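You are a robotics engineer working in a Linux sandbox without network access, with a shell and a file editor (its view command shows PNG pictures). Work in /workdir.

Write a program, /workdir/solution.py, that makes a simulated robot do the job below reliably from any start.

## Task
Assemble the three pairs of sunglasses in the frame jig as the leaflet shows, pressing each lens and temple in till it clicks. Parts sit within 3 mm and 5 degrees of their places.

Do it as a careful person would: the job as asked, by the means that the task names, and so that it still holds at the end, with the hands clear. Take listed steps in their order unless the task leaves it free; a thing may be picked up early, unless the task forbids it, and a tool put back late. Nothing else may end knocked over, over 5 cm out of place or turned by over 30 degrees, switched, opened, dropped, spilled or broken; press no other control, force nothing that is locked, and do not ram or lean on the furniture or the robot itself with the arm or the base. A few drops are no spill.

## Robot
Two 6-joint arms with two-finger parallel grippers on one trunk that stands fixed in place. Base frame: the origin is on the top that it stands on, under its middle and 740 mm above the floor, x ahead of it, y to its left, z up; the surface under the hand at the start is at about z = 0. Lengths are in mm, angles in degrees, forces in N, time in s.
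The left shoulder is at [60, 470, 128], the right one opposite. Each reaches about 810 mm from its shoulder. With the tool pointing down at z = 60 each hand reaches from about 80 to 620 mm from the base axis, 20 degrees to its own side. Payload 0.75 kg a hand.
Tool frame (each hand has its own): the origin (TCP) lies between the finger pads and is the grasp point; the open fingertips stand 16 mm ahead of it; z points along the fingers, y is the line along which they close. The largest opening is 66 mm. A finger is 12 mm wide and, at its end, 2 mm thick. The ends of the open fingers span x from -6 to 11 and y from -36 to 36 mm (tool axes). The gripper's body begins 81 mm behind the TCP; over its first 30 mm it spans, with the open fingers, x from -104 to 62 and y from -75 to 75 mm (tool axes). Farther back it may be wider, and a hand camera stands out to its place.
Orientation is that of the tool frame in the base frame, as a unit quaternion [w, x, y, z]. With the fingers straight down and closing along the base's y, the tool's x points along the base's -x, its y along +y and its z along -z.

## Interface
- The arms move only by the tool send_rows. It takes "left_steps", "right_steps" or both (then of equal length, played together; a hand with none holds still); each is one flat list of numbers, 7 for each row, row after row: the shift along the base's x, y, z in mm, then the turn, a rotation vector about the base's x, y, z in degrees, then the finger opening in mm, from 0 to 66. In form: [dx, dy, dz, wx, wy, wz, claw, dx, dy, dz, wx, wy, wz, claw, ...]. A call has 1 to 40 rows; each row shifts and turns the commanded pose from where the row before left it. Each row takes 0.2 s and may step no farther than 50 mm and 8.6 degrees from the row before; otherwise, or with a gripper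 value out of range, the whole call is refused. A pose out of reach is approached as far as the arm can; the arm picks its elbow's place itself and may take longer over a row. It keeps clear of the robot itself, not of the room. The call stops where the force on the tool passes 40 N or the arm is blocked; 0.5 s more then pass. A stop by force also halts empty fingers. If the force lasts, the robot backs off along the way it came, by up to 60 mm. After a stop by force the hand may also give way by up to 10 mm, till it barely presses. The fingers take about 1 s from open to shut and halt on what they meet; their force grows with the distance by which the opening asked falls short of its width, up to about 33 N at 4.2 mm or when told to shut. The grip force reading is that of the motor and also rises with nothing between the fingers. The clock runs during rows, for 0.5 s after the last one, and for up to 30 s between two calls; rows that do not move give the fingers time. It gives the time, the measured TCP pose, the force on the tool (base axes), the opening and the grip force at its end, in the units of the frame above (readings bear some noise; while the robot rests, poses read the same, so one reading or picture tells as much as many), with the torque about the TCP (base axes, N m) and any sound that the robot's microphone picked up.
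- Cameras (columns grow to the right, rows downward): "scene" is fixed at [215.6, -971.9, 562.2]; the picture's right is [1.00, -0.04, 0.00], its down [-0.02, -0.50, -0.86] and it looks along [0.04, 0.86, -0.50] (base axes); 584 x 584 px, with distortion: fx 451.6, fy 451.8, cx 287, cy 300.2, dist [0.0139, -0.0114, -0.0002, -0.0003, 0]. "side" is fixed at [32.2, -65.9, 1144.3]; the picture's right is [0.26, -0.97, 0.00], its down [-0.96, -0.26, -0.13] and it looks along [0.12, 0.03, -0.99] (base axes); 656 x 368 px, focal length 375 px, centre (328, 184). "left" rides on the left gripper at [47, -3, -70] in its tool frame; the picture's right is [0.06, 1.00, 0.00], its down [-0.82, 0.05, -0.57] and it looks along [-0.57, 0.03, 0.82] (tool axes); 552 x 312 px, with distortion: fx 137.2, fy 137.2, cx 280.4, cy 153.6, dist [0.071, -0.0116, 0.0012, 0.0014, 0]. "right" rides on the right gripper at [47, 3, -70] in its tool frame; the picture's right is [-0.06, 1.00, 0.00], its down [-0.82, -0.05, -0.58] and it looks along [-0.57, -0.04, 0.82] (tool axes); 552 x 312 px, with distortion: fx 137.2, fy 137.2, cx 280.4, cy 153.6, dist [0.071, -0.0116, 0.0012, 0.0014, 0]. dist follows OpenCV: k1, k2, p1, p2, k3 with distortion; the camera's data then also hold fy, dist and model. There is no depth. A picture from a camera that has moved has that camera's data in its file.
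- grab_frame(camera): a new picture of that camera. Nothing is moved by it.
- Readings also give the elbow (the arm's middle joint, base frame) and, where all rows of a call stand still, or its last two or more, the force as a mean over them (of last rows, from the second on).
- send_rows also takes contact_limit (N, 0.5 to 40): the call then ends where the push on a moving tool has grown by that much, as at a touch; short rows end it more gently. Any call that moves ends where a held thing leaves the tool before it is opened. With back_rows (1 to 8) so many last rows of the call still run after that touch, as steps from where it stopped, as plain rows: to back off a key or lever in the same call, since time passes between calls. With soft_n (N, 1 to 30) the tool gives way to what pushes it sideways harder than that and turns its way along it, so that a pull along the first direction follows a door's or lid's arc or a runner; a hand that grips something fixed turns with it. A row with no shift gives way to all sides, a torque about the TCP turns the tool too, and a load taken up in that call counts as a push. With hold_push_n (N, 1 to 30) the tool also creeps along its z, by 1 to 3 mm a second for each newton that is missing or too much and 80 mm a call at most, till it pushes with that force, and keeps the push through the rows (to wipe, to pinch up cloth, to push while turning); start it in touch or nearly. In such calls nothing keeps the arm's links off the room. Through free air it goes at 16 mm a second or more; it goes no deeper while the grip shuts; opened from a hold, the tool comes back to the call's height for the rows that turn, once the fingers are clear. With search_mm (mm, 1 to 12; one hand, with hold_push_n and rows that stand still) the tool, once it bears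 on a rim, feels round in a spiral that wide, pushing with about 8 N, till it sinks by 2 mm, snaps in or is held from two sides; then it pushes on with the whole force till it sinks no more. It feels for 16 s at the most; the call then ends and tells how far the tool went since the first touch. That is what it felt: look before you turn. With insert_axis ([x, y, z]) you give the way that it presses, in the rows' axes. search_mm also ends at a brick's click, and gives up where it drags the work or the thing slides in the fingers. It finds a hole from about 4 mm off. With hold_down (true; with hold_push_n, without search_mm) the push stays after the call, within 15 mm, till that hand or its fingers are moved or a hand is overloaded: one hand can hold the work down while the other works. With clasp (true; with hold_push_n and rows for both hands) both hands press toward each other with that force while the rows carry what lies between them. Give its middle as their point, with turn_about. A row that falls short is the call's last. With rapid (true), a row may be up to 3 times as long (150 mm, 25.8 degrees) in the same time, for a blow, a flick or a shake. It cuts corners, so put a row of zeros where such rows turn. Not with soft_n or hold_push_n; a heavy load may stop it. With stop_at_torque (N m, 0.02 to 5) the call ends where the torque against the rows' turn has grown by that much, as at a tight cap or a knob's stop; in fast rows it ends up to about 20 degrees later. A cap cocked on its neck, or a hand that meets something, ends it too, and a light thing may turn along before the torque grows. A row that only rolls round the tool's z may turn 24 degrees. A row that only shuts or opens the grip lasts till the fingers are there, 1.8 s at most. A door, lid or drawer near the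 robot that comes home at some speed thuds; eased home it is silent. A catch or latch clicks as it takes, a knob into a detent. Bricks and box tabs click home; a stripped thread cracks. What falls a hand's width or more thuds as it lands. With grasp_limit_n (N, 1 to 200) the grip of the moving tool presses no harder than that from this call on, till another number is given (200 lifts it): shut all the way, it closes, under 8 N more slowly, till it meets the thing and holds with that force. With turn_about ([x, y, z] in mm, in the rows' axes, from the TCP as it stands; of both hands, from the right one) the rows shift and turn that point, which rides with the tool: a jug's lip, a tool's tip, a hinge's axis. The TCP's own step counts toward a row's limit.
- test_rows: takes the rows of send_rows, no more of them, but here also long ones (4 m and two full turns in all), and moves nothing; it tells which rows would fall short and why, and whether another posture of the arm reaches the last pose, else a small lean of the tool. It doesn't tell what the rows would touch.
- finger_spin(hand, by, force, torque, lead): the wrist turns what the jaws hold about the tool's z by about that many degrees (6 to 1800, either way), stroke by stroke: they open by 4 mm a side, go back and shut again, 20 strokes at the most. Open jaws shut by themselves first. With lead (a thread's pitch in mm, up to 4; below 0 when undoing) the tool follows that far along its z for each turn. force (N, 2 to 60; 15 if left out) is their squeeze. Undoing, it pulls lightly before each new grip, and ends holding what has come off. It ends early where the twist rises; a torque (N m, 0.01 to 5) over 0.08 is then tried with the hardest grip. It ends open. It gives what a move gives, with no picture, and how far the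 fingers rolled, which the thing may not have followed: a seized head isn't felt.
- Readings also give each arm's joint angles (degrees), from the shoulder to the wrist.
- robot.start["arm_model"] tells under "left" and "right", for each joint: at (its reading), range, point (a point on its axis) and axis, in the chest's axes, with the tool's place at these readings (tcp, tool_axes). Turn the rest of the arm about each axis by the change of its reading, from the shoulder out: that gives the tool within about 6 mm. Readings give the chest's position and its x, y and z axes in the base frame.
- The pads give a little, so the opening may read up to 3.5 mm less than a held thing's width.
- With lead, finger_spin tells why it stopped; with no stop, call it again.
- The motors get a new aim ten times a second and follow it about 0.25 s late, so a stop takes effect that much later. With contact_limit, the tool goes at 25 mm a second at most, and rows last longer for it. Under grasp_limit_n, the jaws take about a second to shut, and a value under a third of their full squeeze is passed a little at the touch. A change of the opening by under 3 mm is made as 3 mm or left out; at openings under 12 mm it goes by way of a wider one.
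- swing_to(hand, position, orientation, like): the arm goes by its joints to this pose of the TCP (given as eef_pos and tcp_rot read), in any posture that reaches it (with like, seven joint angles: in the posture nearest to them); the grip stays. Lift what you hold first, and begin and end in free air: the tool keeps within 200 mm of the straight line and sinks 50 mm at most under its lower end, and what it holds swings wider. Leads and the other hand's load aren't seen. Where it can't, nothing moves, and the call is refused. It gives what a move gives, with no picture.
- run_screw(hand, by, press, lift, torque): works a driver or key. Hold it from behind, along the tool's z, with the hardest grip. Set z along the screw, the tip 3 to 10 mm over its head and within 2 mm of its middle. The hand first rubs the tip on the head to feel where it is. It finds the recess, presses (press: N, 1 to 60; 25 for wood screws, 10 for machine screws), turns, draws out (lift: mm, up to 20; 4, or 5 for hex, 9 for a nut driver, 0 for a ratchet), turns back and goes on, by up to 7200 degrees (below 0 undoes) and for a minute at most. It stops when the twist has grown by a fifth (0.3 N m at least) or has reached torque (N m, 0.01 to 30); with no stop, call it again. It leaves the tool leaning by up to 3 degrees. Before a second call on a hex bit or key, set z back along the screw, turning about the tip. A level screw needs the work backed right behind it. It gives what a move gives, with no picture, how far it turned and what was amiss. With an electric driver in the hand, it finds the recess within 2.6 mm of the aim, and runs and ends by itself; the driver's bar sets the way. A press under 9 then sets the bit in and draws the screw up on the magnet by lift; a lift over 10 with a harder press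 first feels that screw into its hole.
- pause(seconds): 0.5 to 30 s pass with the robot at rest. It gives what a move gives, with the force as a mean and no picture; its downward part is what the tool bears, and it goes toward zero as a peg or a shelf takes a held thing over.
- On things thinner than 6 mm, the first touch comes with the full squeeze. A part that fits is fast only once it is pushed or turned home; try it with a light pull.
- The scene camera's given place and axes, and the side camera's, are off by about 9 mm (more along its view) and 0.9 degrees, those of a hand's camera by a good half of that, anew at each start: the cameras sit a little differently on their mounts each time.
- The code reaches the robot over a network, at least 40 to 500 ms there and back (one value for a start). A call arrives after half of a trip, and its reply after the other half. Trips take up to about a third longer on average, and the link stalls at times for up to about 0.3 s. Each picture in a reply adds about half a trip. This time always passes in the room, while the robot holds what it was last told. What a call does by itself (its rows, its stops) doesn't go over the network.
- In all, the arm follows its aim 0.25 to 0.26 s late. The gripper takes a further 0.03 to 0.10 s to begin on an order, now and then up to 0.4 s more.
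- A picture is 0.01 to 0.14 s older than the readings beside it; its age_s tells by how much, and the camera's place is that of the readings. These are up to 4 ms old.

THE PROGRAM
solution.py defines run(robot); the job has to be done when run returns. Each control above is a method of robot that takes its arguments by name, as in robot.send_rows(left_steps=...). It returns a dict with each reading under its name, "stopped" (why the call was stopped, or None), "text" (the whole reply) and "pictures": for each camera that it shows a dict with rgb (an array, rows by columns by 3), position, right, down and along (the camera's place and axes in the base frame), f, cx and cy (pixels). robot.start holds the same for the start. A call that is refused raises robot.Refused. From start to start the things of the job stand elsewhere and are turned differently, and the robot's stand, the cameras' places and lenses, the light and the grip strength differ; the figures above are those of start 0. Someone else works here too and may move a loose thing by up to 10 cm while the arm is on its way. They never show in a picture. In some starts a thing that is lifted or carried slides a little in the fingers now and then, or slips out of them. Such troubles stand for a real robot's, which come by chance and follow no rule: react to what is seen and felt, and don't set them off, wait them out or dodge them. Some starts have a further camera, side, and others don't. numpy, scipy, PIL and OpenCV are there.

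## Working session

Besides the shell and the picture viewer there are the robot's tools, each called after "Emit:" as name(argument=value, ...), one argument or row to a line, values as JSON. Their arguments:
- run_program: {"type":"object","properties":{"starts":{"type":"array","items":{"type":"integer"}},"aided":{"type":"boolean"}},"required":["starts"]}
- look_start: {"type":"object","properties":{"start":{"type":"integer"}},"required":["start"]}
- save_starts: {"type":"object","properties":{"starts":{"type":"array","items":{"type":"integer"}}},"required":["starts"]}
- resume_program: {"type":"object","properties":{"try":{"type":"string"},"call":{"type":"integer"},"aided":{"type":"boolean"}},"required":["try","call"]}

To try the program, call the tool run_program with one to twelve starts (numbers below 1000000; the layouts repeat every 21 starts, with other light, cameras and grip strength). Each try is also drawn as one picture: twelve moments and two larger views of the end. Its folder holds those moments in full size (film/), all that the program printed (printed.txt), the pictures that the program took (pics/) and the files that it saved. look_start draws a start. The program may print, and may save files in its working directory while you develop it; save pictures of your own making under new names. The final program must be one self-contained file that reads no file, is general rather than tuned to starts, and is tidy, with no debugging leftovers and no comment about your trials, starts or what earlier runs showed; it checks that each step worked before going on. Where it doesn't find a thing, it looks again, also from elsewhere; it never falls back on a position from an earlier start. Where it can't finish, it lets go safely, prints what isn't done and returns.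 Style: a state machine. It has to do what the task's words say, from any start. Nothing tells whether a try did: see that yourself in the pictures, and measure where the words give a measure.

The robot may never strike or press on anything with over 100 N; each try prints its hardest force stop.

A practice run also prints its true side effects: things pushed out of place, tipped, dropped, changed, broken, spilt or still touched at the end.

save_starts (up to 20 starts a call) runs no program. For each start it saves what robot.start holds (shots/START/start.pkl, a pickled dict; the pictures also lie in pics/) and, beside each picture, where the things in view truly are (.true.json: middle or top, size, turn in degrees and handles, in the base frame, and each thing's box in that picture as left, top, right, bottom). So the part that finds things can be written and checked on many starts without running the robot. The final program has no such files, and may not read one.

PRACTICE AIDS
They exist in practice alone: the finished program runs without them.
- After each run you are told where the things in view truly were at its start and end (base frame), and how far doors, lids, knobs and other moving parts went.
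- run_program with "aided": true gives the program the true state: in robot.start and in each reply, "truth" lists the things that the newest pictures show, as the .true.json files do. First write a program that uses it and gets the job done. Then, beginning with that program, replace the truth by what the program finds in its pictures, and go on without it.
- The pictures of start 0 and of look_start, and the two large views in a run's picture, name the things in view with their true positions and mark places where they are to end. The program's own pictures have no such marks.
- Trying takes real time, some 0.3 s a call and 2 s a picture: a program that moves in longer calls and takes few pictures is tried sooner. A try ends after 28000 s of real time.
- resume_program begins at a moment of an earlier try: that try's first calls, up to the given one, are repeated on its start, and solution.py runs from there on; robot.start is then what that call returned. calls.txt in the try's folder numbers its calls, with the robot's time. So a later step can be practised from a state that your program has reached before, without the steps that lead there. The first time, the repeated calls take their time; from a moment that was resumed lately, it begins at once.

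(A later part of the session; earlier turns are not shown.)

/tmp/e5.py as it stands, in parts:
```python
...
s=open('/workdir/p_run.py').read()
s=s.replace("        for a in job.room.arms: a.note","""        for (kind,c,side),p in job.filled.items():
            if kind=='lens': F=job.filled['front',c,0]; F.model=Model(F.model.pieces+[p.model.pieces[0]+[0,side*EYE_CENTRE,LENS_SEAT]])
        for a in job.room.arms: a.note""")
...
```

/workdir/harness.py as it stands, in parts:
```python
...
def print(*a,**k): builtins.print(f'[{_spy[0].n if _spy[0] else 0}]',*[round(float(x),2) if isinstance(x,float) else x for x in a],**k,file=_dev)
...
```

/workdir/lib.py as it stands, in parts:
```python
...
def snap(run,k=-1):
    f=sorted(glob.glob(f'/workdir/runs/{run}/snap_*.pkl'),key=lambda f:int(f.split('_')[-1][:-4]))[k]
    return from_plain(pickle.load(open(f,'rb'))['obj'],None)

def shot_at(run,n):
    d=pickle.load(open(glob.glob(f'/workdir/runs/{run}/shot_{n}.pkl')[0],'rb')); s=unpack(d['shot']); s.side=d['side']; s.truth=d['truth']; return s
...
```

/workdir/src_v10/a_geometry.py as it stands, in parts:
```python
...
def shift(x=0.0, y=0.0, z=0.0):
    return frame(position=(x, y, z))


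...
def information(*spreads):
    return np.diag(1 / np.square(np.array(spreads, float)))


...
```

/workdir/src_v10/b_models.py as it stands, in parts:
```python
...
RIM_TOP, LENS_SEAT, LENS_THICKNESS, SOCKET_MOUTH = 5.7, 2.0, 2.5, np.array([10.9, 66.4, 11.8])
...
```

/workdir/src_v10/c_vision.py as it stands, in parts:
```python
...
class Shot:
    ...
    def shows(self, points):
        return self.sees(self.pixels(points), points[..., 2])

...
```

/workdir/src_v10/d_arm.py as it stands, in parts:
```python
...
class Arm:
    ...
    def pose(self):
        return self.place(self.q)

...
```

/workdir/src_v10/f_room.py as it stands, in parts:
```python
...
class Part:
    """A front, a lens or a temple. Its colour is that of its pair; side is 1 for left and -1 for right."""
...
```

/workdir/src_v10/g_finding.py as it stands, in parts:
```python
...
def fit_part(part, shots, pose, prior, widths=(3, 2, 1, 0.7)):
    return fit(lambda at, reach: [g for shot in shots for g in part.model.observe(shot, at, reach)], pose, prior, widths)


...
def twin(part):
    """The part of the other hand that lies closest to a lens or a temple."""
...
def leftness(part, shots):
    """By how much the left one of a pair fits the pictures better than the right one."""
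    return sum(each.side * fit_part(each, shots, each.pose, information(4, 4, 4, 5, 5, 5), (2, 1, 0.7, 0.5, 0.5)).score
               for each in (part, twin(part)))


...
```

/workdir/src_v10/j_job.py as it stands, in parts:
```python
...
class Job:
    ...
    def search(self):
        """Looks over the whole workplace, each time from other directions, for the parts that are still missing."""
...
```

```bash
cd /workdir && cat src/f_room.py src/g_finding.py
```

```text
# ---------------------------------------------------------------- the parts, and keeping clear of things

class Part:
    """A front, a lens or a temple. Its colour is that of its pair; side is 1 for left and -1 for right."""

    def __init__(self, kind, pose=None, side=-1):
        self.kind, self.pose, self.colour = kind, pose, None
        self.known, self.done, self.looks = False, False, 0
        self.quality, self.redness, self.leftness = 0.0, 0.0, 0.0
        self.set_side(side)

    def set_side(self, side):
        self.side = side
        if self.kind == "front":
            self.model, self.spine = Model(front_pieces()), front_spine()
            self.stamp = stamp((self.spine, 1, 0))
        elif self.kind == "lens":
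            self.model, self.spine = Model(lens_pieces(side)), lens_spine(side)
            self.stamp = stamp((self.spine, 1, 0), (level(eye_ring(5) * [1, side], 1.2), -0.7, 0))
        else:
            self.model, self.spine = Model(temple_pieces(side)), temple_spine(side)
            beyond = np.array([2.5 * self.spine[-1] - 1.5 * self.spine[-2], (0, 0, -6)])
            self.stamp = stamp((self.spine[3:], 0.93, -0.35), (self.spine[:3], 0.07, 0.25), (beyond, -0.15, 0))

    @property
    def points(self):
        return carry(self.pose, self.spine)

    @property
    def middle(self):
        return self.points.mean(0)

    @property
    def face(self):
        """Which side of a lying temple is on top."""
        return 1 if self.pose[2, 1] > 0 else -1

    def __str__(self):  # dev
        return f"{self.colour} {self.kind} {self.side}"  # dev


def stamp(*groups):
    """Points with a weight for each of the two cues; the points of a group share its weights."""
    return (np.concatenate([points for points, *_ in groups]),
            np.concatenate([np.tile(weights, (len(points), 1)) / len(points) for points, *weights in groups]))


PART_RADIUS, ARM_RADIUS, SHOULDER_RADIUS, FAR = 3.3, 9.0, 118.0, 30.0


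class Room:
    """What stands where, and ways for the arms between it."""

    def __init__(self, arms):
        self.arms, self.parts = arms, []
        arms[0].other, arms[1].other = arms[1], arms[0]
        self.fixtures = {"jig": (np.eye(4), [JIG_PLATE] + SEATS)}

    @property
    def loose(self):
        return [part for part in self.parts if not part.done]

    def relief(self):
        """A function that gives the height of the fixtures under points."""
        chart = Chart(*WORKPLACE, 2.0)
        cells, heights = chart.points(0), np.zeros(chart.grid.shape[:2])
        for name, (pose, pieces) in self.fixtures.items():
            for piece in pieces if name != "leaflet" else []:
                heights = np.maximum(heights, covered(cells, pose, piece, 0) * piece[:, 2].max())

        def floor(points):
            index = np.clip(np.rint((points[..., :2] - chart.grid[0, 0]) / chart.cell), 0, np.subtract(heights.shape, 1))
            return heights[tuple(np.moveaxis(index.astype(int), -1, 0))]
        return floor

    def gauge(self, arm, skip=(), ground=0.0):
        """A function that gives the distance of points, up to a limit, from all but the arm and the skipped things."""
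        other, shoulder = arm.other, carry(arm.mount, arm.shoulder)
        blocks = [*self.fixtures.values(), (arm.mount, TRUNK), (other.mount @ shift(*other.shoulder[:2]), PEDESTAL),
                  (arm.mount @ shift(*arm.shoulder[:2]), PEDESTAL), (np.eye(4), NEIGHBOURS)]
        blocks = [(inverse(pose), np.min(pieces, 1), np.max(pieces, 1)) for pose, pieces in blocks]
        things = [part.points for part in self.parts if part not in (*skip, arm.load, other.load)]
        trees = [(cKDTree(np.concatenate(things)), PART_RADIUS)] if things else []
        if other not in skip:
            trees.append((cKDTree(other.body(other.q)), ARM_RADIUS))

        def distance(points):
            nearest = np.minimum(np.minimum(points[:, 2] - ground, FAR), norm(points - shoulder) - SHOULDER_RADIUS)
            for into, low, high in blocks:
                local = carry(into, points)
                near = ((local > low.min(0) - FAR) & (local < high.max(0) + FAR)).all(1)
                if near.any():
                    beyond = np.maximum(low - local[near, None], local[near, None] - high)
                    gaps = norm(np.maximum(beyond, 0)) + np.minimum(beyond.max(-1), 0)
                    nearest[near] = np.minimum(nearest[near], gaps.min(1))
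            for tree, radius in trees:
                nearest = np.minimum(nearest, tree.query(points, distance_upper_bound=radius + FAR)[0] - radius)
            return nearest
        return distance

    @staticmethod
    def is_free(arm, start, goal, distance, margin):
        """Whether a move by the joints keeps the margin, or near its ends as much as these have."""
        bodies = [arm.body(q) for q in np.linspace(start, goal, 4)]
        length = 3 * norm(np.diff(bodies, axis=0)).max()
        count, ends = int(length / margin) + 2, [distance(bodies[0]).min(), distance(bodies[-1]).min()]
        for k in sorted(range(1, count), key=lambda k: -(k & -k)):
            way = length * k / count
            needed = min(margin, ends[0] - 2 + 0.15 * way, ends[1] - 2 + 0.15 * (length - way))
            if distance(arm.body(start + (goal - start) * k / count)).min() < max(needed, 1):
                return False
        return True

    @staticmethod
    def escapes(arm, q):
        """Joints with the tool higher, drawn back, or drawn in towards the shoulder."""
        pose, up = arm.place(q), np.array([0, 0, 1.0])
        inward, back = unit((carry(arm.mount, arm.shoulder) - pose[:3, 3]) * [1, 1, 0]), -pose[:3, 2]
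        moves = [height * up for height in (35, 80, 150)] + [60 * back, 130 * back, 90 * inward + 50 * up, 60 * inward + 170 * up]
        reached = [arm.joints(shift(*move) @ pose) for move in moves]
        return [each for each in reached if each is not None] + [q - [0, angle, 0, 0, 0, 0] for angle in (5, 12, 24)]

    def route(self, arm, goal, skip=()):
        """Waypoints of a free way to the goal's joints."""
        distance = self.gauge(arm, skip)
        spare = [home(arm), *self.escapes(arm, arm.q), *self.escapes(arm, goal)]
        random = np.random.default_rng(0)
        for margin, extra in ((20, 0), (10, 0), (10, 25), (7, 60)):
            for end in (arm.q, goal) * extra:
                spare.append(np.clip(end + random.normal([0, -8, 0, 0, 0, 0], [12, 10, 15, 15, 15, 15]), JOINT_LOW, JOINT_HIGH))
            stops = np.array([arm.q, goal] + [q for q in spare if distance(arm.body(q)).min() > margin])
            costs, free = effort(stops[:, None], stops) + 8, set()
            while True:
                total, previous = dijkstra(costs, indices=1, return_predecessors=True)
                if np.isinf(total[0]):
                    break
                path = [0]
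                while path[-1] != 1:
                    path.append(previous[path[-1]])
                for a, b in zip(path, path[1:]):
                    if (a, b) not in free and not self.is_free(arm, stops[a], stops[b], distance, margin):
                        costs[a, b] = costs[b, a] = 0
                        break
                    free.add((a, b))
                else:
                    return list(stops[path[1:]])
        raise Setback(f"the {arm.side} arm finds no free way")

    def go(self, arm, goal, skip=()):
        if arm.adrift:
            arm.anchor()
        arm.travel(self.route(arm, arm.reach(goal) if goal.ndim == 2 else goal, skip))

    def park(self, arm):
        if np.abs(arm.q - home(arm)).max() > 5:
            self.go(arm, home(arm))
            arm.anchor()


def effort(start, goal):
    return np.abs(goal - start) @ [1.5, 1.5, 1, 0.5, 0.5, 0.4]


def home(arm):
    """Joints with the hand high up and out of the other arm's way."""
    return backward(arm.shoulder, shift(300, arm.sign * 420, 250) @ DOWN)
# ---------------------------------------------------------------- finding the fixtures and the parts

WORKPLACE, AROUND_TRAY = ((-330, 340), (-540, 470)), ((-250, 250), (-450, 250))
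FIXTURES = {"rest": (REST, 1), "tray": (TRAY, -1), "holder": (HOLDER, -1)}


def blend(chart, shots, height, images):
    """Mean of the images' values at the cells, near cameras counting more; 0 where none sees the cell."""
    total, weights = 0, 1e-3
    for shot, image in zip(shots, images):
        values, seen = chart.view(shot, height, image)
        weight = seen * (300 / norm(chart.points(height) - shot.pose[:3, 3])) ** 6
        total, weights = total + weight * values, weights + weight
    return total / weights


def covered(points, pose, corners, margin):
    """Whether points lie over a box, seen from above."""
    local = carry(inverse(pose), points)[..., :2]
    return ((local > corners[:, :2].min(0) - margin) & (local < corners[:, :2].max(0) + margin)).all(-1)


def find_fixtures(shots):
    """The leaflet, the front rest, the lens tray and the temple holder, as far as they are seen."""
    chart, pale = Chart(*WORKPLACE, 3.0), [np.float32(paleness(shot.rgb)) for shot in shots]
    cells = chart.points(0)
    taken = covered(cells, np.eye(4), JIG_PLATE, 2)
    points, weights = edge_stamp(LEAFLET[0] * [15, 1, 1], 12)
    foot = points[:, 0] < 30
    score, yaw = chart.sweep([blend(chart, shots, 0, pale) * ~taken], [(points[foot], weights[foot])], np.arange(-20, 21))
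    _, pose = chart.peaks(np.where(cells[..., 0] > JIG_PLATE[:, 0].max(), score, -1), yaw, 1, 30)[0]
    found = {"leaflet": (pose @ ry(LEAFLET_LEAN), LEAFLET)}
    taken |= covered(cells, pose, LEAFLET[0] * [60, 1.1, 1], 2)
    for name, (pieces, side) in FIXTURES.items():
        layer = np.where(taken, -1, blend(chart, shots, pieces[0][:, 2].max(), pale))
        score, yaw = chart.sweep([layer], [edge_stamp(pieces[0], 9)], np.arange(-90, 90, 2))
        score, pose = chart.peaks(np.where(side * cells[..., 1] > 0, score, -1), yaw, 1, 30)[0]
        if score > 0.4:
            found[name] = fit_fixture(pieces, shots, pose).pose, pieces
            taken |= covered(cells, found[name][0], pieces[0], 2)
    return found


def fit_fixture(pieces, shots, pose):
    plate = Model(pieces[:1], "pale", spacing=6.0)
    return fit(lambda at, reach: [group for shot in shots for group in plate.observe(shot, at, reach)],
               pose, information(10, 10, 0.01, 0.01, 0.01, 5), (4, 3, 2, 1))


def tinted(shot):
    """For each pixel, how much it has the colour of one of the lenses, judged against the mat's."""
    rgb = cv2.GaussianBlur(shot.rgb, None, 1.2)
    red, light, blue = np.moveaxis(np.log((rgb + 4) / (np.median(np.r_[rgb[is_mat(rgb)], [(50, 90, 60)]], axis=0) + 4)), -1, 0)
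    red, blue = red - light, blue - light
    grey = np.hypot((red - 0.46) / 0.15, (blue - 0.31) / 0.1) + np.maximum(light + 0.2, 0) / 0.15
    orange = np.maximum(0.95 - red + blue, 0) / 0.25 + np.maximum(red - 1.35, 0) / 0.15
    green = np.hypot((red - 1.66 * blue - 0.19) / 0.07, (blue + 0.03) / 0.25) + np.maximum(light, 0) / 0.15
    return np.exp(-0.5 * np.min([grey, orange, green], axis=0) ** 2)


def cues(shot, distance, kind):
    """For each pixel, how much it looks like a part of some kind, and how much like a plug."""
    if kind == "lens":
        return np.float32(tinted(shot)[..., None] * [1, 0])
    rgb = cv2.GaussianBlur(shot.rgb, None, 0.6)
    size = min(2 * int(10 * shot.focal[0] / distance) + 3, 81)
    kernel = cv2.getStructuringElement(cv2.MORPH_ELLIPSE, (size, size))
    light, green, mat = rgb[..., 1].copy(), greenness(rgb), is_mat(rgb)
    ground_light, ground_green = (cv2.morphologyEx(image, cv2.MORPH_CLOSE, kernel) for image in (light, green))
    bare = mat & (green > 0.7 * np.median(np.r_[green[mat], 40]))
    darker = 1.5 * (1 - light / (ground_light + 1)) * ~bare
    faded = 1.2 * (1 - green / np.maximum(ground_green, 1)) * (ground_green > 0.12 * ground_light + 4)
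    dark = np.clip(np.maximum(darker, faded), 0, 1)
    metal = np.clip(3 * rgb.min(-1) / np.percentile(np.r_[light[mat], 120], 60) - 1.5, 0, 1)
    return np.float32(np.dstack([dark, dark * metal]))


def showing(shots, points, count=4):
    """The pictures that show most of the points from near by."""
    worth = [shot.shows(points).mean() / norm(points.mean(0) - shot.pose[:3, 3]) for shot in shots]
    return [shots[k] for k in np.argsort(worth)[::-1][:count] if worth[k] > 0.35 * max(worth)]


def screened(shots, fixtures):
    """The pictures, with a note of what the fixtures hide."""
    for shot in shots:
        shot.surface = np.zeros(shot.free.shape, np.uint8)
        for name, (pose, pieces) in fixtures.items():
            for height in (250,) if name == "leaflet" else (12, 18, 23, 28, 34):
                slices = [np.maximum(piece, [-np.inf, -np.inf, height % 250]) for piece in pieces if piece[:, 2].max() >= height]
                shot.surface = np.maximum(shot.surface, height * shot.cover(slices, pose))
    return shots


def without(shots, parts, margin=1):
    """The pictures with some parts masked out."""
    shots = [copy.copy(shot) for shot in shots]
    for shot, part in itertools.product(shots, parts):
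        shot.free = shot.free & 1 - shot.cover(part.model.pieces, part.pose, margin)
    return shots


def seek(part, shots, axes, spreads, floor=None):
    """Coarse pose at which a part's stamp matches the pictures, and how well, by a narrowing random search.

    The part is shifted along the given axes and turned about them.
    """
    random, (points, weights) = np.random.default_rng(0), part.stamp
    arms, distances = carry(inverse(axes) @ part.pose, points), [norm(part.middle - shot.pose[:3, 3]) for shot in shots]
    images = [cues(shot, distance, part.kind) for shot, distance in zip(shots, distances)]
    mean, covariance = np.zeros(6), np.diag(np.square(spreads))
    for blur in np.geomspace(4.0, 1.5, 9):
        steps = random.multivariate_normal(mean, covariance, 500)
        spins = Rotation.from_rotvec(steps[:, 3:], degrees=True).as_matrix()
        points = carry(axes, arms @ spins.transpose(0, 2, 1) + steps[:, None, :3])
        total, count = 0.2 * np.array([0.3, 0]), 0.2
        for shot, image, distance in zip(shots, images, distances):
            pixels = shot.pixels(points)
            seen = shot.sees(pixels, points[..., 2])[..., None]
            total = total + seen * shot.sample(pixels, cv2.GaussianBlur(image, None, blur * shot.focal[0] / distance))
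            count = count + seen
        match = (total / count * weights).sum((1, 2))
        score = match - 0.002 * norm(steps / spreads) ** 2
        if floor is not None:
            score -= 0.01 * np.abs((points[..., 2] - floor(points))[:, weights[:, 0] > 0].min(1) - 2.5)
        best = steps[np.argsort(-score)[:40]]
        mean, covariance = best.mean(0), 1.2 * np.cov(best.T, ddof=0) + np.outer(best.mean(0) - mean, best.mean(0) - mean)
    return axes @ nudged(np.eye(4), mean) @ inverse(axes) @ part.pose, float(np.sort(match)[-20])


def fit_part(part, shots, pose, prior, widths=(3, 2, 1, 0.7)):
    return fit(lambda at, reach: [g for shot in shots for g in part.model.observe(shot, at, reach)], pose, prior, widths)


def lying(side, face):
    """Pose of a temple that lies along x on level ground; face is 1 where its left face is on top."""
    return shift(-70, 0, 2.5) @ ry(90) @ rz(90 * face) @ rz(-10 * side)


def redness(part, shots):
    """How much redder than the mat a part is, glare left out."""
    points = carry(part.pose, part.spine[part.spine[:, 2] > 16] if part.kind == "temple" else part.spine)
    colours = [shot.sample(shot.pixels(points)[None])[0][shot.shows(points)] for shot in shots]
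    colours, mat = (np.concatenate(found + [np.ones((1, 3))]) for found in (colours, [s.rgb[is_mat(s.rgb)] for s in shots]))
    colours = colours[colours.min(1) <= np.percentile(colours.min(1), 60)]
    return np.log((np.median(colours, axis=0) + 3) / (np.median(mat, axis=0) + 3)) @ [1, -1, 0]


def twin(part):
    """The part of the other hand that lies closest to a lens or a temple."""
    other = Part(part.kind, part.pose, -part.side)
    if part.kind == "temple":
        spin = Rotation.align_vectors(part.points - part.middle, other.spine - other.spine.mean(0))[0].as_matrix()
        other.pose = frame(spin, part.middle - spin @ other.spine.mean(0))
    return other


def examine(part, shots, floor):
    """Fits a part to pictures of the place where it is thought to lie."""
    coarse, match = seek(part, shots, shift(*part.middle), np.array([6, 6, 6, 7, 7, 5.0]), floor)
    found = fit_part(part, shots, coarse, information(4, 4, 4, 5, 5, 5), (2, 1.5, 1, 0.7))
    if part.kind == "lens":
        flat = shift(*found.pose[:2, 3], floor(carry(found.pose, part.spine)).max()) @ rz(heading(found.pose[:3, 0]))
        flat = fit_part(part, shots, flat, information(4, 4, 0.5, 0.5, 0.5, 5))
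        found = flat if flat.score > found.score - 0.06 else found
    part.pose = found.pose
    part.quality = found.score * match - 0.015 * max((part.points[:, 2] - floor(part.points)).min() - 10, 0)


def leftness(part, shots):
    """By how much the left one of a pair fits the pictures better than the right one."""
    return sum(each.side * fit_part(each, shots, each.pose, information(4, 4, 4, 5, 5, 5), (2, 1, 0.7, 0.5, 0.5)).score
               for each in (part, twin(part)))


def spot(shape, shots, floor, area=WORKPLACE, count=10):
    """Whatever in the pictures looks like a given part, the likeliest first."""
    kind, chart, heights = shape.kind, Chart(*area, 2.0), (3, 12, 22, 36)
    images = [cues(shot, max(shot.pose[2, 3], 100), kind) for shot in shots]
    layers = [[cv2.GaussianBlur(blend(chart, shots, height, [image[..., k].copy() for image in images]), None, 0.8)
               for k in range(2 if kind == "temple" else 1)] for height in heights]
    spotted = []
    for rest in [lying(shape.side, 1), lying(shape.side, -1)] if kind == "temple" else [np.eye(4)]:
        stamps = [(carry(rest, shape.stamp[0])[weights != 0, :2], weights[weights != 0]) for weights in shape.stamp[1].T]
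        peaks = [(score, shift(z=height - 3) @ pose) for height, layer in zip(heights, layers)
                 for score, pose in chart.peaks(*chart.sweep(layer, stamps, np.arange(0, 360, 5)), count, 10)]
        tried = []
        for score, pose in sorted(peaks, key=lambda peak: -peak[0]):
            if score > 0.25 and all(norm(difference(pose, other) * [1, 1, 0, 0, 0, 1]) > 18 for other in tried):
                tried.append(pose)
                part = Part(kind, pose @ rest, shape.side)
                examine(part, showing(shots, part.points), floor)
                spotted.append(part)
    distinct = []
    for part in sorted(spotted, key=lambda part: -part.quality):
        if overlap(part, distinct) < 0.45:
            distinct.append(part)
    return distinct


def overlap(part, others):
    """Share of a part that lies where others lie, seen from above."""
    if not others:
        return 0.0
    tree = cKDTree(np.concatenate([other.points for other in others]) * [1, 1, 0.3])
    return np.mean(tree.query(part.points * [1, 1, 0.3])[0] < 5)
```

```bash
cd /workdir && cat src/i_planning.py; cat ed.py; cat p_run.py; grep -n "^def " lib.py
```

```text
# ---------------------------------------------------------------- planning how to take a part and where to put it

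PADS = np.array([PAD_MIDDLE, 0, FINGERTIP])
WORKING_FACE = -1


def pinch(point, yaw, tilt, shallow=False):
    """Tool pose with the fingertips' lowest corners level with a point, and beside it the pads or, if shallow, those corners."""
    corner = shift(np.clip(tilt / 7, -4.2, 4.2) * shallow, 0, 5 * abs(np.sin(np.radians(tilt))))
    return shift(*point) @ rz(yaw) @ corner @ DOWN @ ry(-tilt) @ shift(*-PADS)


def temple_grip(side, face, height, slant, depth=1.8):
    """Tool pose in a temple's frame: across its width from one face, pointing by the slant towards its plug."""
    below, point, above = [[np.interp(height + step, TEMPLE[:, 2], TEMPLE[:, k]) for k in range(3)] for step in (-4, 0, 4)]
    bend = heading(np.subtract(above, below)[::-2])
    return shift(*np.multiply(point, (1, -side, 1))) @ ry(bend) @ rz(-90 * face) @ ry(-90) @ pinch((0, 0, -depth), 0, -slant)


class Grip:
    """A way to take a part. Both tool poses are in the part's frame: as the part is taken, and as it is then held."""

    def __init__(self, held, width, spare, cost, taking=None):
        self.held, self.width, self.opening, self.cost = held, width, width + spare, cost
        self.taking = held if taking is None else taking


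def rolled(pose, held, lean):
    """A grip on a lying temple with the fingers level, or leaning; the temple rolls into line as they shut."""
    tool = pose @ held
    axis, pads = unit(np.cross(tool[:3, 1], pose[:3, 1])), carry(tool, PADS)
    roll = lean - np.degrees(np.arctan(tool[2, 1] / np.cross(axis, tool[:3, 1])[2]))
    return inverse(pose) @ nudged(shift(*pads), np.r_[0, 0, 0, roll * axis]) @ shift(*-pads) @ tool


def grips(part, working):
    """Ways to take a part, the better ones first. A working grip on a temple suits plugging it in."""
    found = []
    if part.kind == "temple":
        choices = [(35, 29, 42), (30, 23, 36), (0,)] if working else [(55, 75, 35, 95, 20, 115, 132), (0, 22, -22, 42, -42), (0, 11, -11, 20, -20)]
        for (i, height), (j, slant), (_, lean) in itertools.product(*map(enumerate, choices)):
            held = temple_grip(part.side, part.face, height, slant)
            width, cost = 2 * np.interp(height, *TEMPLE[:, 2:4].T) - 1.3, 0.4 * (i + j) + abs(lean) / 4
            found += [Grip(held, width, spare, cost + 1.5 * (spare < 12), rolled(part.pose, held, lean)) for spare in (16, 9)]
    else:
        pinches = [((-1.2, 0, -1), 0, 34.2, 0)]
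        if part.kind == "front":
            walls = [(point + [0, EYE_CENTRE], heading(way)) for point, way in zip(eye_ring(3.3), eye_ring(1) - eye_ring(0))]
            pinches = [((-0.4, eye * EYE_CENTRE, 0), 0, 46.0, 0) for eye in (1, -1)]
            pinches += [((x, eye * y, 0), eye * normal, 6.0, 3) for (x, y), normal in walls[:28:2] if 22 < y < 52 for eye in (1, -1)]
        for (point, normal, width, cost), yaw, tilt, spare in itertools.product(pinches, (90, -90), (0, 12, -12, 24, -24, 34, -34), (12, 7)):
            found.append(Grip(pinch(point, normal + yaw, tilt, part.kind == "lens"), width, spare,
                              cost + abs(tilt) / 15 + 0.3 * (tilt < 0) + 1.5 * (spare < 12)))
    return sorted(found, key=lambda grip: grip.cost)


def backed(tool, distance):
    """The tool drawn up by a distance, keeping the middle between its fingers."""
    across = tool[:3, 1]
    return shift(*distance * unit([0, 0, 1] - across[2] * across)) @ tool


def access(arm, tool, grip, gauge, loose=()):
    """How the hand fares on its way down to a pose: a cost, infinite if it cannot get there, and loose parts in its way."""
    poses = [backed(tool, distance) for distance in (2.5, 12, 30)]
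    joints = [arm.joints(pose) for pose in [tool, *poses]]
    if any(q is None for q in joints):
        return np.inf, []
    tips = np.concatenate([carry(pose, finger_skin(grip.opening)) for pose in poses]
                          + [carry(poses[0], finger_skin(opening)) for opening in ((grip.opening + grip.width) / 2, grip.width)])
    bulk = np.concatenate([arm.bulk(q) for q in joints[1::2]])
    clearance = min(gauge(tips).min(), gauge(bulk).min() - 9)
    if clearance < 0.3:
        return np.inf, []
    gaps = [min(cKDTree(tips - [0, 0, 2]).query(part.points)[0].min() - PART_RADIUS, cKDTree(bulk).query(part.points)[0].min() - 14)
            if norm(part.middle - tool[:3, 3]) < 220 else FAR for part in loose]
    strained = np.maximum(14 - np.minimum(joints[0] - JOINT_LOW, JOINT_HIGH - joints[0]), 0).sum() / 7
    cost = strained + 1.5 * max(2.4 - clearance, 0) + sum(max(3 - gap, 0) + 6 * (gap < 0.7) for gap in gaps)
    return cost, [part for part, gap in zip(loose, gaps) if gap < 0.7]


def lying_over(points, parts, reach, rise):
    """The parts that come within reach of some points as seen from above, and there lie higher by more than a rise."""
    gaps = [part.points[:, None] - points for part in parts]
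    return [part for part, gap in zip(parts, gaps) if np.any(norm(gap[..., :2]) < reach)
            and np.median(gap[..., 2][norm(gap[..., :2]) < reach]) > rise]


class Move:
    """A way to take a part: by which arm and grip, what for, and which parts have to go first."""

    def __init__(self, part, arm, grip, purpose, blockers):
        self.part, self.arm, self.grip, self.purpose, self.blockers = part, arm, grip, purpose, blockers


def best_move(room, part, purpose, goal=None, host=None):
    """The cheapest way to take a part in order to "assemble" it at a goal, to "turn over" or to "set aside"; or None."""
    others, best, least = [other for other in room.loose if other is not part], None, np.inf
    weighing = lying_over(part.points, others, 6, 1.2)
    if goal is not None:
        weighing += lying_over(carry(goal, part.spine), others, 13, -FAR)
    ground = min(carry(part.pose, np.concatenate(part.model.pieces))[:, 2].min(), 0) - 1.5
    arms = room.arms[1:] if part.kind == "temple" and purpose == "assemble" else room.arms
    gauges = [room.gauge(arm, [*room.loose, arm.other, host], ground) for arm in arms]
    for grip, (arm, gauge) in itertools.product(grips(part, purpose != "set aside"), zip(arms, gauges)):
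        cost, blockers = grip.cost, weighing
        for tool in [part.pose @ grip.taking] + ([] if goal is None else [goal @ grip.held]):
            if cost < least:
                more, beside = access(arm, tool, grip, gauge, others)
                cost, blockers = cost + more, blockers + beside
        if cost < least:
            best, least = Move(part, arm, grip, purpose, blockers), cost
            best.cost = cost  # dev
    return best


def first_move(room, move):
    """The move itself if nothing is in its way, or else one that sets aside what is."""
    waiting = [move.part]
    while True:
        clearing = (best_move(room, part, "set aside") for part in move.blockers if part not in waiting)
        before = next(filter(None, clearing), None)
        if before is None:
            return move
        move = before
        waiting.append(move.part)


def way_up(room, arm):
    """Poses by which a load comes free: straight up, or if something overhangs it, up a little and then out."""
    gauge, start = room.gauge(arm, [*room.loose, arm.other], -FAR), arm.pose
    for length, height, angle in itertools.product((0, 30, 60), (30, 20, 10), range(0, 360, 30)):
        slide = shift(*length * rz(angle)[:3, 0])
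        poses = [raised(start, height), slide @ raised(start, height), slide @ raised(start, 45)]
        joints = [arm.joints(pose) for pose in [poses[0], *between(*poses[:2], 4), poses[2]]]
        gaps = [0 if q is None else gauge(arm.body(q)).min() for q in joints]
        if min(gaps) > 2 and gaps[-1] > (12 if length else 6):
            return poses if length else [raised(start, 30)]
    return [raised(start, 30)]


def free_place(room, arm):
    """A bare place on the mat where the arm can lay its load, and where it can be taken for the assembly."""
    part, right = copy.copy(arm.load), room.arms[1]
    rest = lying(part.side, -np.sign(arm.grip[1, 2])) if part.kind == "temple" else np.eye(4)
    taker, own = arm if part.kind == "front" else right, Grip(arm.grip, arm.opening, 10, 0)
    lowest = carry(rest, np.r_[np.concatenate(part.model.pieces), carry(arm.grip, finger_skin(own.opening))])[:, 2].min()
    beside, gauges = room.gauge(arm, [arm.other], -FAR), {each: room.gauge(each, [each.other]) for each in room.arms}
    places = []
    for x, y, yaw in itertools.product(range(-240, 150, 20), range(-500, 400, 25), range(0, 360, 30)):
        pose = shift(x, y, -lowest) @ rz(yaw) @ rest
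        points = carry(pose, part.spine[::3])
        room_around = beside(points).min() if (points[:, 1] > WORKPLACE[1][0] + 15).all() else 0
        if room_around > 12:
            places.append((norm(np.array([x + 150, y - 150 * taker.sign])) / 100 - min(room_around, 28) / 4, pose))
    best = np.inf, None
    for cost, pose in sorted(places, key=lambda place: place[0]):
        if cost > best[0]:
            break
        part.pose = pose
        cost += access(arm, pose @ arm.grip, own, gauges[arm])[0]
        if part.kind == "temple" and cost < best[0]:
            grip = grips(part, True)[0]
            cost += access(taker, pose @ grip.taking, grip, gauges[taker])[0]
        if cost < best[0]:
            best = cost, pose
    if best[1] is None:
        raise Setback("there is no room to lay a part down")
    return best[1]


def meeting(room, giver):
    """Where the other arm can take over an upright temple from its other face: the temple's pose and that grip."""
    temple, taker, options = giver.load, giver.other, []
    grip = temple_grip(temple.side, np.sign(giver.grip[1, 2]), carry(giver.grip, PADS)[2] + 42, 30, 5)
    gauges = [room.gauge(arm, [arm.other]) for arm in (giver, taker)]
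    for x, y, z, yaw in itertools.product(range(-200, 1, 50), (-60, 0, 60), range(50, 260, 50), range(0, 360, 20)):
        pose = shift(x, y, z) @ rz(yaw)
        joints = [giver.joints(pose @ giver.grip), taker.joints(pose @ grip), taker.joints(pose @ grip @ shift(z=-50))]
        if all(q is not None for q in joints):
            ease = min(np.minimum(q - JOINT_LOW, JOINT_HIGH - q).min() for q in joints)
            options.append((min(ease, 22) - (z + x) / 25, pose, joints))
    for _, pose, joints in sorted(options, key=lambda option: -option[0]):
        if min(gauge(arm.body(q)).min() for gauge, arm, q in zip(gauges, (giver, taker), joints)) > 25:
            return pose, grip
    raise Setback("there is no room to hand a temple over")


def watch_point(room, arm, mouth):
    """Joints with which the arm's camera sees a socket across the other camera's line of sight; None if there are none."""
    holder, point = arm.other, mouth[:3, 3] + [0, 0, 5]
    lowest = cKDTree(holder.body(holder.reach(raised(mouth @ holder.grip, -PLUG_LENGTH))))
    gauge, sight = room.gauge(arm), room.gauge(holder, [arm])
    options = itertools.product(range(115, 260, 15), (55, 45, 65, 35), range(-60, 31, 10), (0, 20, -20))
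    for distance, tilt, yaw, lean in sorted(options, key=lambda o: o[0] / np.cos(np.radians(o[2])) ** 2 + abs(o[1] - 55) + abs(o[3])):
        tool = nudged(shift(*point), [0, 0, 0, *lean * arm.viewpoint(point, distance, yaw, tilt)[:3, 2]]) @ shift(*-point)
        tool = tool @ arm.viewpoint(point, distance, yaw, tilt)
        q = arm.joints(tool)
        if q is not None and sight(np.linspace(point, (tool @ arm.camera)[:3, 3], 24)[5:]).min() > 7:
            body = arm.body(q)
            if gauge(body).min() > 14 and lowest.query(body)[0].min() > 20:
                return q
def sub(f,old,new,cnt=1):
    f='/workdir/src/'+f; s=open(f).read(); assert old in s,(f,old); open(f,'w').write(s.replace(old,new,cnt))
def between(f,a,b,new):
    f='/workdir/src/'+f; s=open(f).read(); i=s.index(a); j=s.index(b,i) if b else len(s); open(f,'w').write(s[:i]+new+s[j:])
import glob
def snapshot(robot,obj):
    n=LOG[-1]['n'] if LOG else robot.n; a=obj.room.arms
    pickle.dump(dict(n=n,obj=to_plain(obj)),open(f'snap_{n}.pkl','wb'))
    builtins.print(n,robot.t,*a[0].reply['left_eef_pos'],*a[1].reply['right_eef_pos'],file=open('snaps.txt','a'))
def find_snap(robot):
    k=os.getcwd().split('_')[-1]; best=None
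    for f in sorted(glob.glob(f'/workdir/runs/*_{k}/snaps.txt')):
        for l in open(f):
            v=list(map(float,l.split())); d=abs(v[1]-robot.start['t'])/3+norm(np.array(v[2:])-(list(robot.start['left_eef_pos'])+list(robot.start['right_eef_pos'])))
            if best is None or d<=best[0]: best=d,f.replace('snaps.txt',f'snap_{int(v[0])}.pkl')
    return best
def run(robot):
  robot=Spy(robot)
  try:
    if robot.start.get('t',0)<1: job=Job(robot); state=job.prepare
    else:
        d,f=find_snap(robot); s=pickle.load(open(f,'rb')); robot.n=s['n']; job=from_plain(s['obj'],robot); print('resume',f,d); state=job.choose
        for p in job.room.parts: p.set_side(p.side)
        for (kind,c,side),p in job.filled.items():
            if kind=='lens': F=job.filled['front',c,0]; F.model=Model(F.model.pieces+[p.model.pieces[0]+[0,side*EYE_CENTRE,LENS_SEAT]])
        for a in job.room.arms: a.note(robot.start)
    if os.path.exists('/workdir/hook.py'): exec(open('/workdir/hook.py').read(),globals(),dict(job=job,robot=robot))
    job.run(state)
    builtins.print('filled',len(job.filled),'setbacks',job.setbacks,'t',robot.t)
  except Exception: print(traceback.format_exc()); builtins.print('CRASH')
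  finally: dump()
7:def load(run): return pickle.load(open(glob.glob(f'/workdir/runs/{run}/log.pkl')[0],'rb'))
8:def draw(shot,items,s=3,crop=None,gamma=0.8):
23:def unpack(d):
25:def shots(run):
30:def ortho(shot,T,xs,ys,res=.15,gamma=.8,grid=10):
40:def mounts(run): e=load(run)[-1]; return dict(left=e['mounts'][0],right=e['mounts'][1]),e['T']
44:def snap(run,k=-1):
48:def shot_at(run,n):
50:def shot_ids(run): return sorted(int(f.split('_')[-1][:-4]) for f in glob.glob(f'/workdir/runs/{run}/shot_*.pkl'))
51:def label(im,t): return cv2.putText(np.ascontiguousarray(im),str(t),(5,22),0,.7,(0,255,255),2)
52:def show(ims,cols=2,out='v/a.png'):
55:def pic(s,k=1.4,g=.75): return cv2.resize((255*(s.rgb[...,::-1]/255)**g).astype(np.uint8),None,fx=k,fy=k,interpolation=cv2.INTER_CUBIC)
```

```bash
cd /workdir && sed -n 40,56p lib.py && grep -n "class Shot" -A62 src/c_vision.py | head -90; grep -h " F .*True" runs/03[5-7]*/dev.txt | awk '{print $3}' | sort -n | uniq -c | tr '\n' ';'
```

```text
def mounts(run): e=load(run)[-1]; return dict(left=e['mounts'][0],right=e['mounts'][1]),e['T']
class Spy: pass
exec(open('/workdir/p_plain.py').read())
import traceback
def snap(run,k=-1):
    f=sorted(glob.glob(f'/workdir/runs/{run}/snap_*.pkl'),key=lambda f:int(f.split('_')[-1][:-4]))[k]
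    return from_plain(pickle.load(open(f,'rb'))['obj'],None)

def shot_at(run,n):
    d=pickle.load(open(glob.glob(f'/workdir/runs/{run}/shot_{n}.pkl')[0],'rb')); s=unpack(d['shot']); s.side=d['side']; s.truth=d['truth']; return s
def shot_ids(run): return sorted(int(f.split('_')[-1][:-4]) for f in glob.glob(f'/workdir/runs/{run}/shot_*.pkl'))
def label(im,t): return cv2.putText(np.ascontiguousarray(im),str(t),(5,22),0,.7,(0,255,255),2)
def show(ims,cols=2,out='v/a.png'):
    if os.path.exists(out): os.remove(out)
    sheet(ims,out,cols,1,False)
def pic(s,k=1.4,g=.75): return cv2.resize((255*(s.rgb[...,::-1]/255)**g).astype(np.uint8),None,fx=k,fy=k,interpolation=cv2.INTER_CUBIC)
8:class Shot:
9-    """A picture with its lens and the camera's pose.
10-
11-    free marks the pixels that may be used; surface holds the height of the fixture that a pixel shows.
12-    """
13-
14-    def __init__(self, picture):
15-        self.rgb = np.asarray(picture["rgb"], np.float32)
16-        self.focal = np.array([picture["f"], picture.get("fy", picture["f"])])
17-        self.centre = np.array([picture["cx"], picture["cy"]])
18-        self.distortion = np.array(picture.get("dist", np.zeros(5)), float)
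19-        u, _, v = np.linalg.svd(np.array([picture[k] for k in ("right", "down", "along")]).T)
20-        self.pose = frame(u @ v, picture["position"])
21-        self.free, self.surface = whole(self.rgb), None
22-
23-    def flat(self, points):
24-        """Points on the ideal picture plane at distance 1."""
25-        local = (points - self.pose[:3, 3]) @ self.pose[:3, :3]
26-        return local[..., :2] / np.maximum(local[..., 2:], 1.0)
27-
28-    def bend(self, flat):
29-        k1, k2, p1, p2, k3 = self.distortion
30-        x, y = np.clip(flat[..., 0], -30, 30), np.clip(flat[..., 1], -30, 30)
31-        r2 = np.minimum(x * x + y * y, 5.0)
32-        gain = 1 + r2 * (k1 + r2 * (k2 + r2 * k3))
33-        bent = np.stack([x * gain + 2 * p1 * x * y + p2 * (r2 + 2 * x * x),
34-                         y * gain + 2 * p2 * x * y + p1 * (r2 + 2 * y * y)], -1)
35-        return bent * self.focal + self.centre
36-
37-    def pixels(self, points):
38-        return self.bend(self.flat(points))
39-
40-    def sample(self, pixels, image=None):
41-        """Values at a two-dimensional array of pixels."""
42-        image = self.rgb if image is None else image
43-        return cv2.remap(image, pixels.astype(np.float32), None, cv2.INTER_LINEAR)
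44-
45-    def sees(self, pixels, heights):
46-        """Whether things at some heights can be seen at pixels."""
47-        column = np.clip(np.rint(pixels[..., 0]), 0, self.free.shape[1] - 1).astype(int)
48-        row = np.clip(np.rint(pixels[..., 1]), 0, self.free.shape[0] - 1).astype(int)
49-        return (self.free[row, column] > 0) & (self.surface is None or self.surface[row, column] < heights + 6)
50-
51-    def shows(self, points):
52-        return self.sees(self.pixels(points), points[..., 2])
53-
54-    def cover(self, pieces, pose, margin=0):
55-        """Mask of the pixels that convex pieces cover."""
56-        mask = np.zeros_like(self.free)
57-        steps = np.linspace(0, 1, 4, endpoint=False)[:, None]
58-        for piece in pieces:
59-            flat = np.clip(self.flat(carry(pose, piece)), -30, 30).astype(np.float32)
60-            hull = cv2.convexHull(flat)[:, 0]
61-            rim = hull[:, None] + steps * (np.roll(hull, -1, 0) - hull)[:, None]
62-            cv2.fillPoly(mask, [np.rint(self.bend(rim.reshape(-1, 2))).astype(np.int32)], 1)
63-        return cv2.dilate(mask, np.ones((2 * margin + 1,) * 2, np.uint8))
64-
65-
66-def greenness(rgb):
67-    return rgb[..., 1] - 0.65 * rgb[..., 0] - 0.35 * rgb[..., 2]
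68-
69-
70-def is_mat(rgb):
      3 8;     16 12;     10 15;      9 16;      2 18;      1 20;      1 24;
```

```bash
cd /workdir && sed -n '/^class Model/,$p' src/c_vision.py | sed -n '1,175p'
```

```text
class Model:
    """A rigid thing: convex pieces with an outline of some kind, and printed lines."""

    def __init__(self, pieces, kind="dark", lines=None, spacing=3.0):
        self.pieces, self.kind, self.lines, self.spacing = pieces, kind, lines, spacing

    def observe(self, shot, pose, reach):
        """Groups of search lines, each with whether its outline may look swollen by blur."""
        outline = silhouette(shot, self.pieces, pose, self.spacing)
        groups = [(search_lines(shot, *outline, self.kind, reach), 1.0)]
        if self.lines is not None:
            points, tangents = carry(pose, self.lines[0]), self.lines[1] @ pose[:3, :3].T
            groups.append((search_lines(shot, points, tangents, "line", reach), 0.0))
        return [(*group, swells) for group, swells in groups if group is not None]


class Fit:
    def __init__(self, pose, score=0.0, count=0, certainty=np.zeros((6, 6))):
        self.pose, self.score, self.count, self.certainty = pose, score, count, certainty


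def fit(observe, pose, prior, widths=(4, 2, 1, 0.7), centre=None):
    """Pose at which a model's outline lies on the pictures' edges, drawn towards a prior.

    observe(pose, reach) gives the groups of search lines; widths (pixels) go from coarse to fine.
    The score is the share of the outline that found an edge.
    """
    centre = pose if centre is None else centre
    result = Fit(pose)
    for width in widths:
        groups = observe(pose, np.ceil(2.2 * width + 0.4))
        if sum(len(group[0]) for group in groups) < 8:
            return Fit(pose)
        points, slopes, offsets, strength = (np.concatenate([g[k] for g in groups]) for k in range(4))
        swelling = np.concatenate([np.tile(g[4] * row, (len(g[0]), 1))
                                   for g, row in zip(groups, np.eye(len(groups)))])
        jacobian = np.c_[slopes, np.radians(np.cross(points - pose[:3, 3], slopes)), swelling]
        pull = np.eye(jacobian.shape[1]) * 30
        pull[:6, :6] = prior
        goal = np.r_[difference(centre, pose), np.zeros(len(groups))]
        step = np.zeros(len(goal))
        for _ in range(5):
            near = strength * np.exp(-0.5 * ((offsets - (jacobian @ step)[:, None]) / width) ** 2)
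            total = near.sum(1)
            target = (near * offsets).sum(1) / (total + 1e-9)
            found = total / (total + 0.15)
            weighted = jacobian.T * (found / width**2)
            normal = weighted @ jacobian
            step = np.linalg.solve(normal + pull, weighted @ target + pull @ goal)
        pose = nudged(pose, step)
        result = Fit(pose, float(np.minimum(found / 0.8, 1).mean()), len(points), normal[:6, :6])
    return result


# ---------------------------------------------------------------- searching in views from above

class Chart:
    """A level grid of cells on which pictures are laid out as if seen from straight above."""

    def __init__(self, xs, ys, cell):
        self.cell = cell
        self.grid = np.stack(np.meshgrid(np.arange(*xs, cell), np.arange(*ys, cell), indexing="ij"), -1)

    def points(self, height):
        return np.dstack([self.grid, np.full(self.grid.shape[:2], height)])

    def view(self, shot, height, image=None):
        """The picture's values at the cells, and which cells it shows."""
        pixels = shot.pixels(self.points(height))
        return shot.sample(pixels, image), shot.sees(pixels, height)

    def sweep(self, layers, stamps, yaws):
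        """Best score and its yaw at each cell; each layer has a stamp of points and weights."""
        best, best_yaw = np.full(self.grid.shape[:2], -np.inf), np.zeros(self.grid.shape[:2])
        for yaw in yaws:
            total = 0
            for layer, (points, weights) in zip(layers, stamps):
                cells = np.rint(points @ rz(yaw)[:2, :2].T / self.cell).astype(int)
                reach = np.abs(cells).max(0)
                kernel = np.zeros(2 * reach + 1, np.float32)
                np.add.at(kernel, tuple((cells + reach).T), weights)
                total = total + cv2.filter2D(np.float32(layer), -1, kernel, borderType=cv2.BORDER_CONSTANT)
            best, best_yaw = np.maximum(best, total), np.where(total > best, yaw, best_yaw)
        return best, best_yaw

    def peaks(self, score, yaw, count, apart):
        """The highest peaks, each as its score and a pose on the mat."""
        size = 2 * int(apart / self.cell) + 1
        rows, columns = np.nonzero(score >= cv2.dilate(score, np.ones((size, size), np.uint8)))
        order = np.argsort(-score[rows, columns])[:count]
        return [(score[r, c], shift(*self.grid[r, c]) @ rz(yaw[r, c])) for r, c in zip(rows[order], columns[order])]


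def edge_stamp(corners, band):
    """Stamp of a rectangle: plus just inside its edges, minus just outside."""
    low, high = corners[:, :2].min(0), corners[:, :2].max(0)
    points = box(*[np.arange(a - band, b + band, 1.5) for a, b in zip(low, high)], [0])[:, :2]
    depth = np.minimum(points - low, high - points).min(1)
    rim = np.abs(depth) < band
    return points[rim], np.sign(depth[rim]) / rim.sum()


def paleness(rgb):
    """1 on the white and grey fixtures, -1 on the mat, 0 on the rest."""
    mat = is_mat(rgb)
    return np.where(mat, -1.0, (rgb.min(-1) > 100) * 1.0)


def find_fingers(shot, opening):
    """Coarse shift of the fingers from their nominal place before the camera, by the edges of their tips."""
    points, tangents = silhouette(shot, fingers(opening), np.eye(4), 2.5)
    near_tip = (points[:, 2] > -12) | ((points[:, 0] < -2) & (points[:, 2] > -25))
    points, tangents = points[near_tip], tangents[near_tip]
    across = 1.3 * unit(np.cross(tangents, points - shot.pose[:3, 3]))
    light = np.log(cv2.GaussianBlur(shot.rgb[..., 1], None, 1.2) + 10)
    sideways = np.arange(-16, 16.1, 1.6)
    shifts = box(sideways, sideways, np.arange(-30, 30.1, 2.0)) @ shot.pose[:3, :3].T
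    moved = points + shifts[:, None]
    contrast = shot.sample(shot.pixels(moved + across), light) - shot.sample(shot.pixels(moved - across), light)
    return shift(*shifts[np.clip(contrast, -0.4, 0.4).sum(1).argmax()])


def fit_fingers(shots, pose):
    """Pose of the fingers in pictures whose poses are given in the tool's frame."""
    def observe(pose, reach):
        groups = []
        for shot in shots:
            points, tangents = silhouette(shot, fingers(shot.opening), pose, 4.0)
            blade = points[:, 2] - pose[2, 3] > -53
            groups.append(search_lines(shot, points[blade], tangents[blade], "dark", reach))
        return [(*group, 1.0) for group in groups if group is not None]
    return fit(observe, pose, information(5, 5, 5, 0.6, 0.6, 0.6), (5, 4, 3, 2, 1, 0.7, 0.7), np.eye(4))


def fit_jig(shot, guess):
    return fit(lambda pose, reach: JIG.observe(shot, pose, reach), guess,
               information(15, 15, 12, 3, 3, 4), (4, 3, 2, 1.5, 1, 0.7))


def find_jig(shot):
    """Fit of the jig anywhere in a picture."""
    chart = Chart((-280, 320), (-400, 400), 3.0)
    rgb, seen = chart.view(shot, JIG_TOP + 3)
    blue = (rgb[..., 2] - rgb[..., 0] > 0.35 * rgb[..., 2] + 5) & (rgb[..., 2] > 1.1 * rgb[..., 1])
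    seats = np.concatenate([box(station + np.arange(-1, 24, 3), side * np.arange(66, 79, 3), [0])[:, :2]
                            for station in STATIONS.values() for side in (-1, 1)])
    score, yaw = chart.sweep([paleness(rgb) * seen, blue & seen],
                             [edge_stamp(JIG_PLATE, 12), (seats, 1.5 / len(seats))], np.arange(-24, 25, 2))
    fits = [fit_jig(shot, guess) for _, guess in chart.peaks(score, yaw, 2, 30)]
    return max(fits, key=lambda found: found.score * (found.count > 150))


JIG = Model([JIG_PLATE], "pale", printed_lines(), 6.0)
```

```bash
cd /workdir && cat > t60.py <<'EOF'
from lib import *
import re
for run in ('037_start7','037_start15'):
    txt=open(f'runs/{run}/dev.txt').read().split('\n'); job=snap(run); cur=None; seen=set()
    for l in txt:
        m=re.search(r"for the (\w+) pair's (left|right) temple : assemble",l)
        if m: cur=(m.group(1),1 if m.group(2)=='left' else -1)
        m=re.match(r'\[(\d+)\]    plug ',l)
        if m and cur not in seen:
            seen.add(cur); n=int(m.group(1)); s=shot_at(run,n); F=job.filled['front',cur[0],0]
            T=Part('temple',F.pose@shift(*SOCKET_MOUTH*[1,cur[1],1])@shift(z=7),cur[1])
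            f=fit_part(T,[s],T.pose,information(2,2,2,3,3,3),(4,2.5,1.5,1,.7)); T.pose=f.pose
            out=[]
            for each in (T,twin(T)):
                g=fit_part(each,[s],each.pose,information(4,4,4,5,5,2),(2,1,.7,.5,.5)); out.append((round(g.score,2),g.count))
            print(run,n,cur,out,round(cur[1]*leftness(T,[s]),2), s.shows(T.points).mean().round(2))
EOF
python t60.py
```

```text
037_start7 522 ('red', 1) [(0.91, 121), (0.69, 119)] 0.19 1.0
037_start7 563 ('brown', 1) [(0.86, 118), (0.72, 112)] 0.17 1.0
037_start7 632 ('black', 1) [(0.87, 119), (0.71, 120)] 0.19 1.0
037_start7 672 ('red', -1) [(0.91, 108), (0.74, 106)] 0.21 1.0
037_start7 706 ('brown', -1) [(0.84, 110), (0.74, 105)] 0.15 1.0
037_start7 754 ('black', -1) [(0.87, 121), (0.73, 123)] 0.14 1.0
037_start15 541 ('red', 1) [(0.89, 133), (0.77, 132)] 0.17 1.0
037_start15 617 ('brown', 1) [(0.88, 128), (0.74, 125)] 0.15 1.0
037_start15 651 ('black', 1) [(0.91, 132), (0.76, 132)] 0.15 1.0
037_start15 686 ('red', -1) [(0.86, 136), (0.68, 139)] 0.16 1.0
037_start15 752 ('brown', -1) [(0.89, 133), (0.73, 133)] 0.18 1.0
037_start15 787 ('black', -1) [(0.9, 151), (0.74, 162)] 0.19 0.93
```

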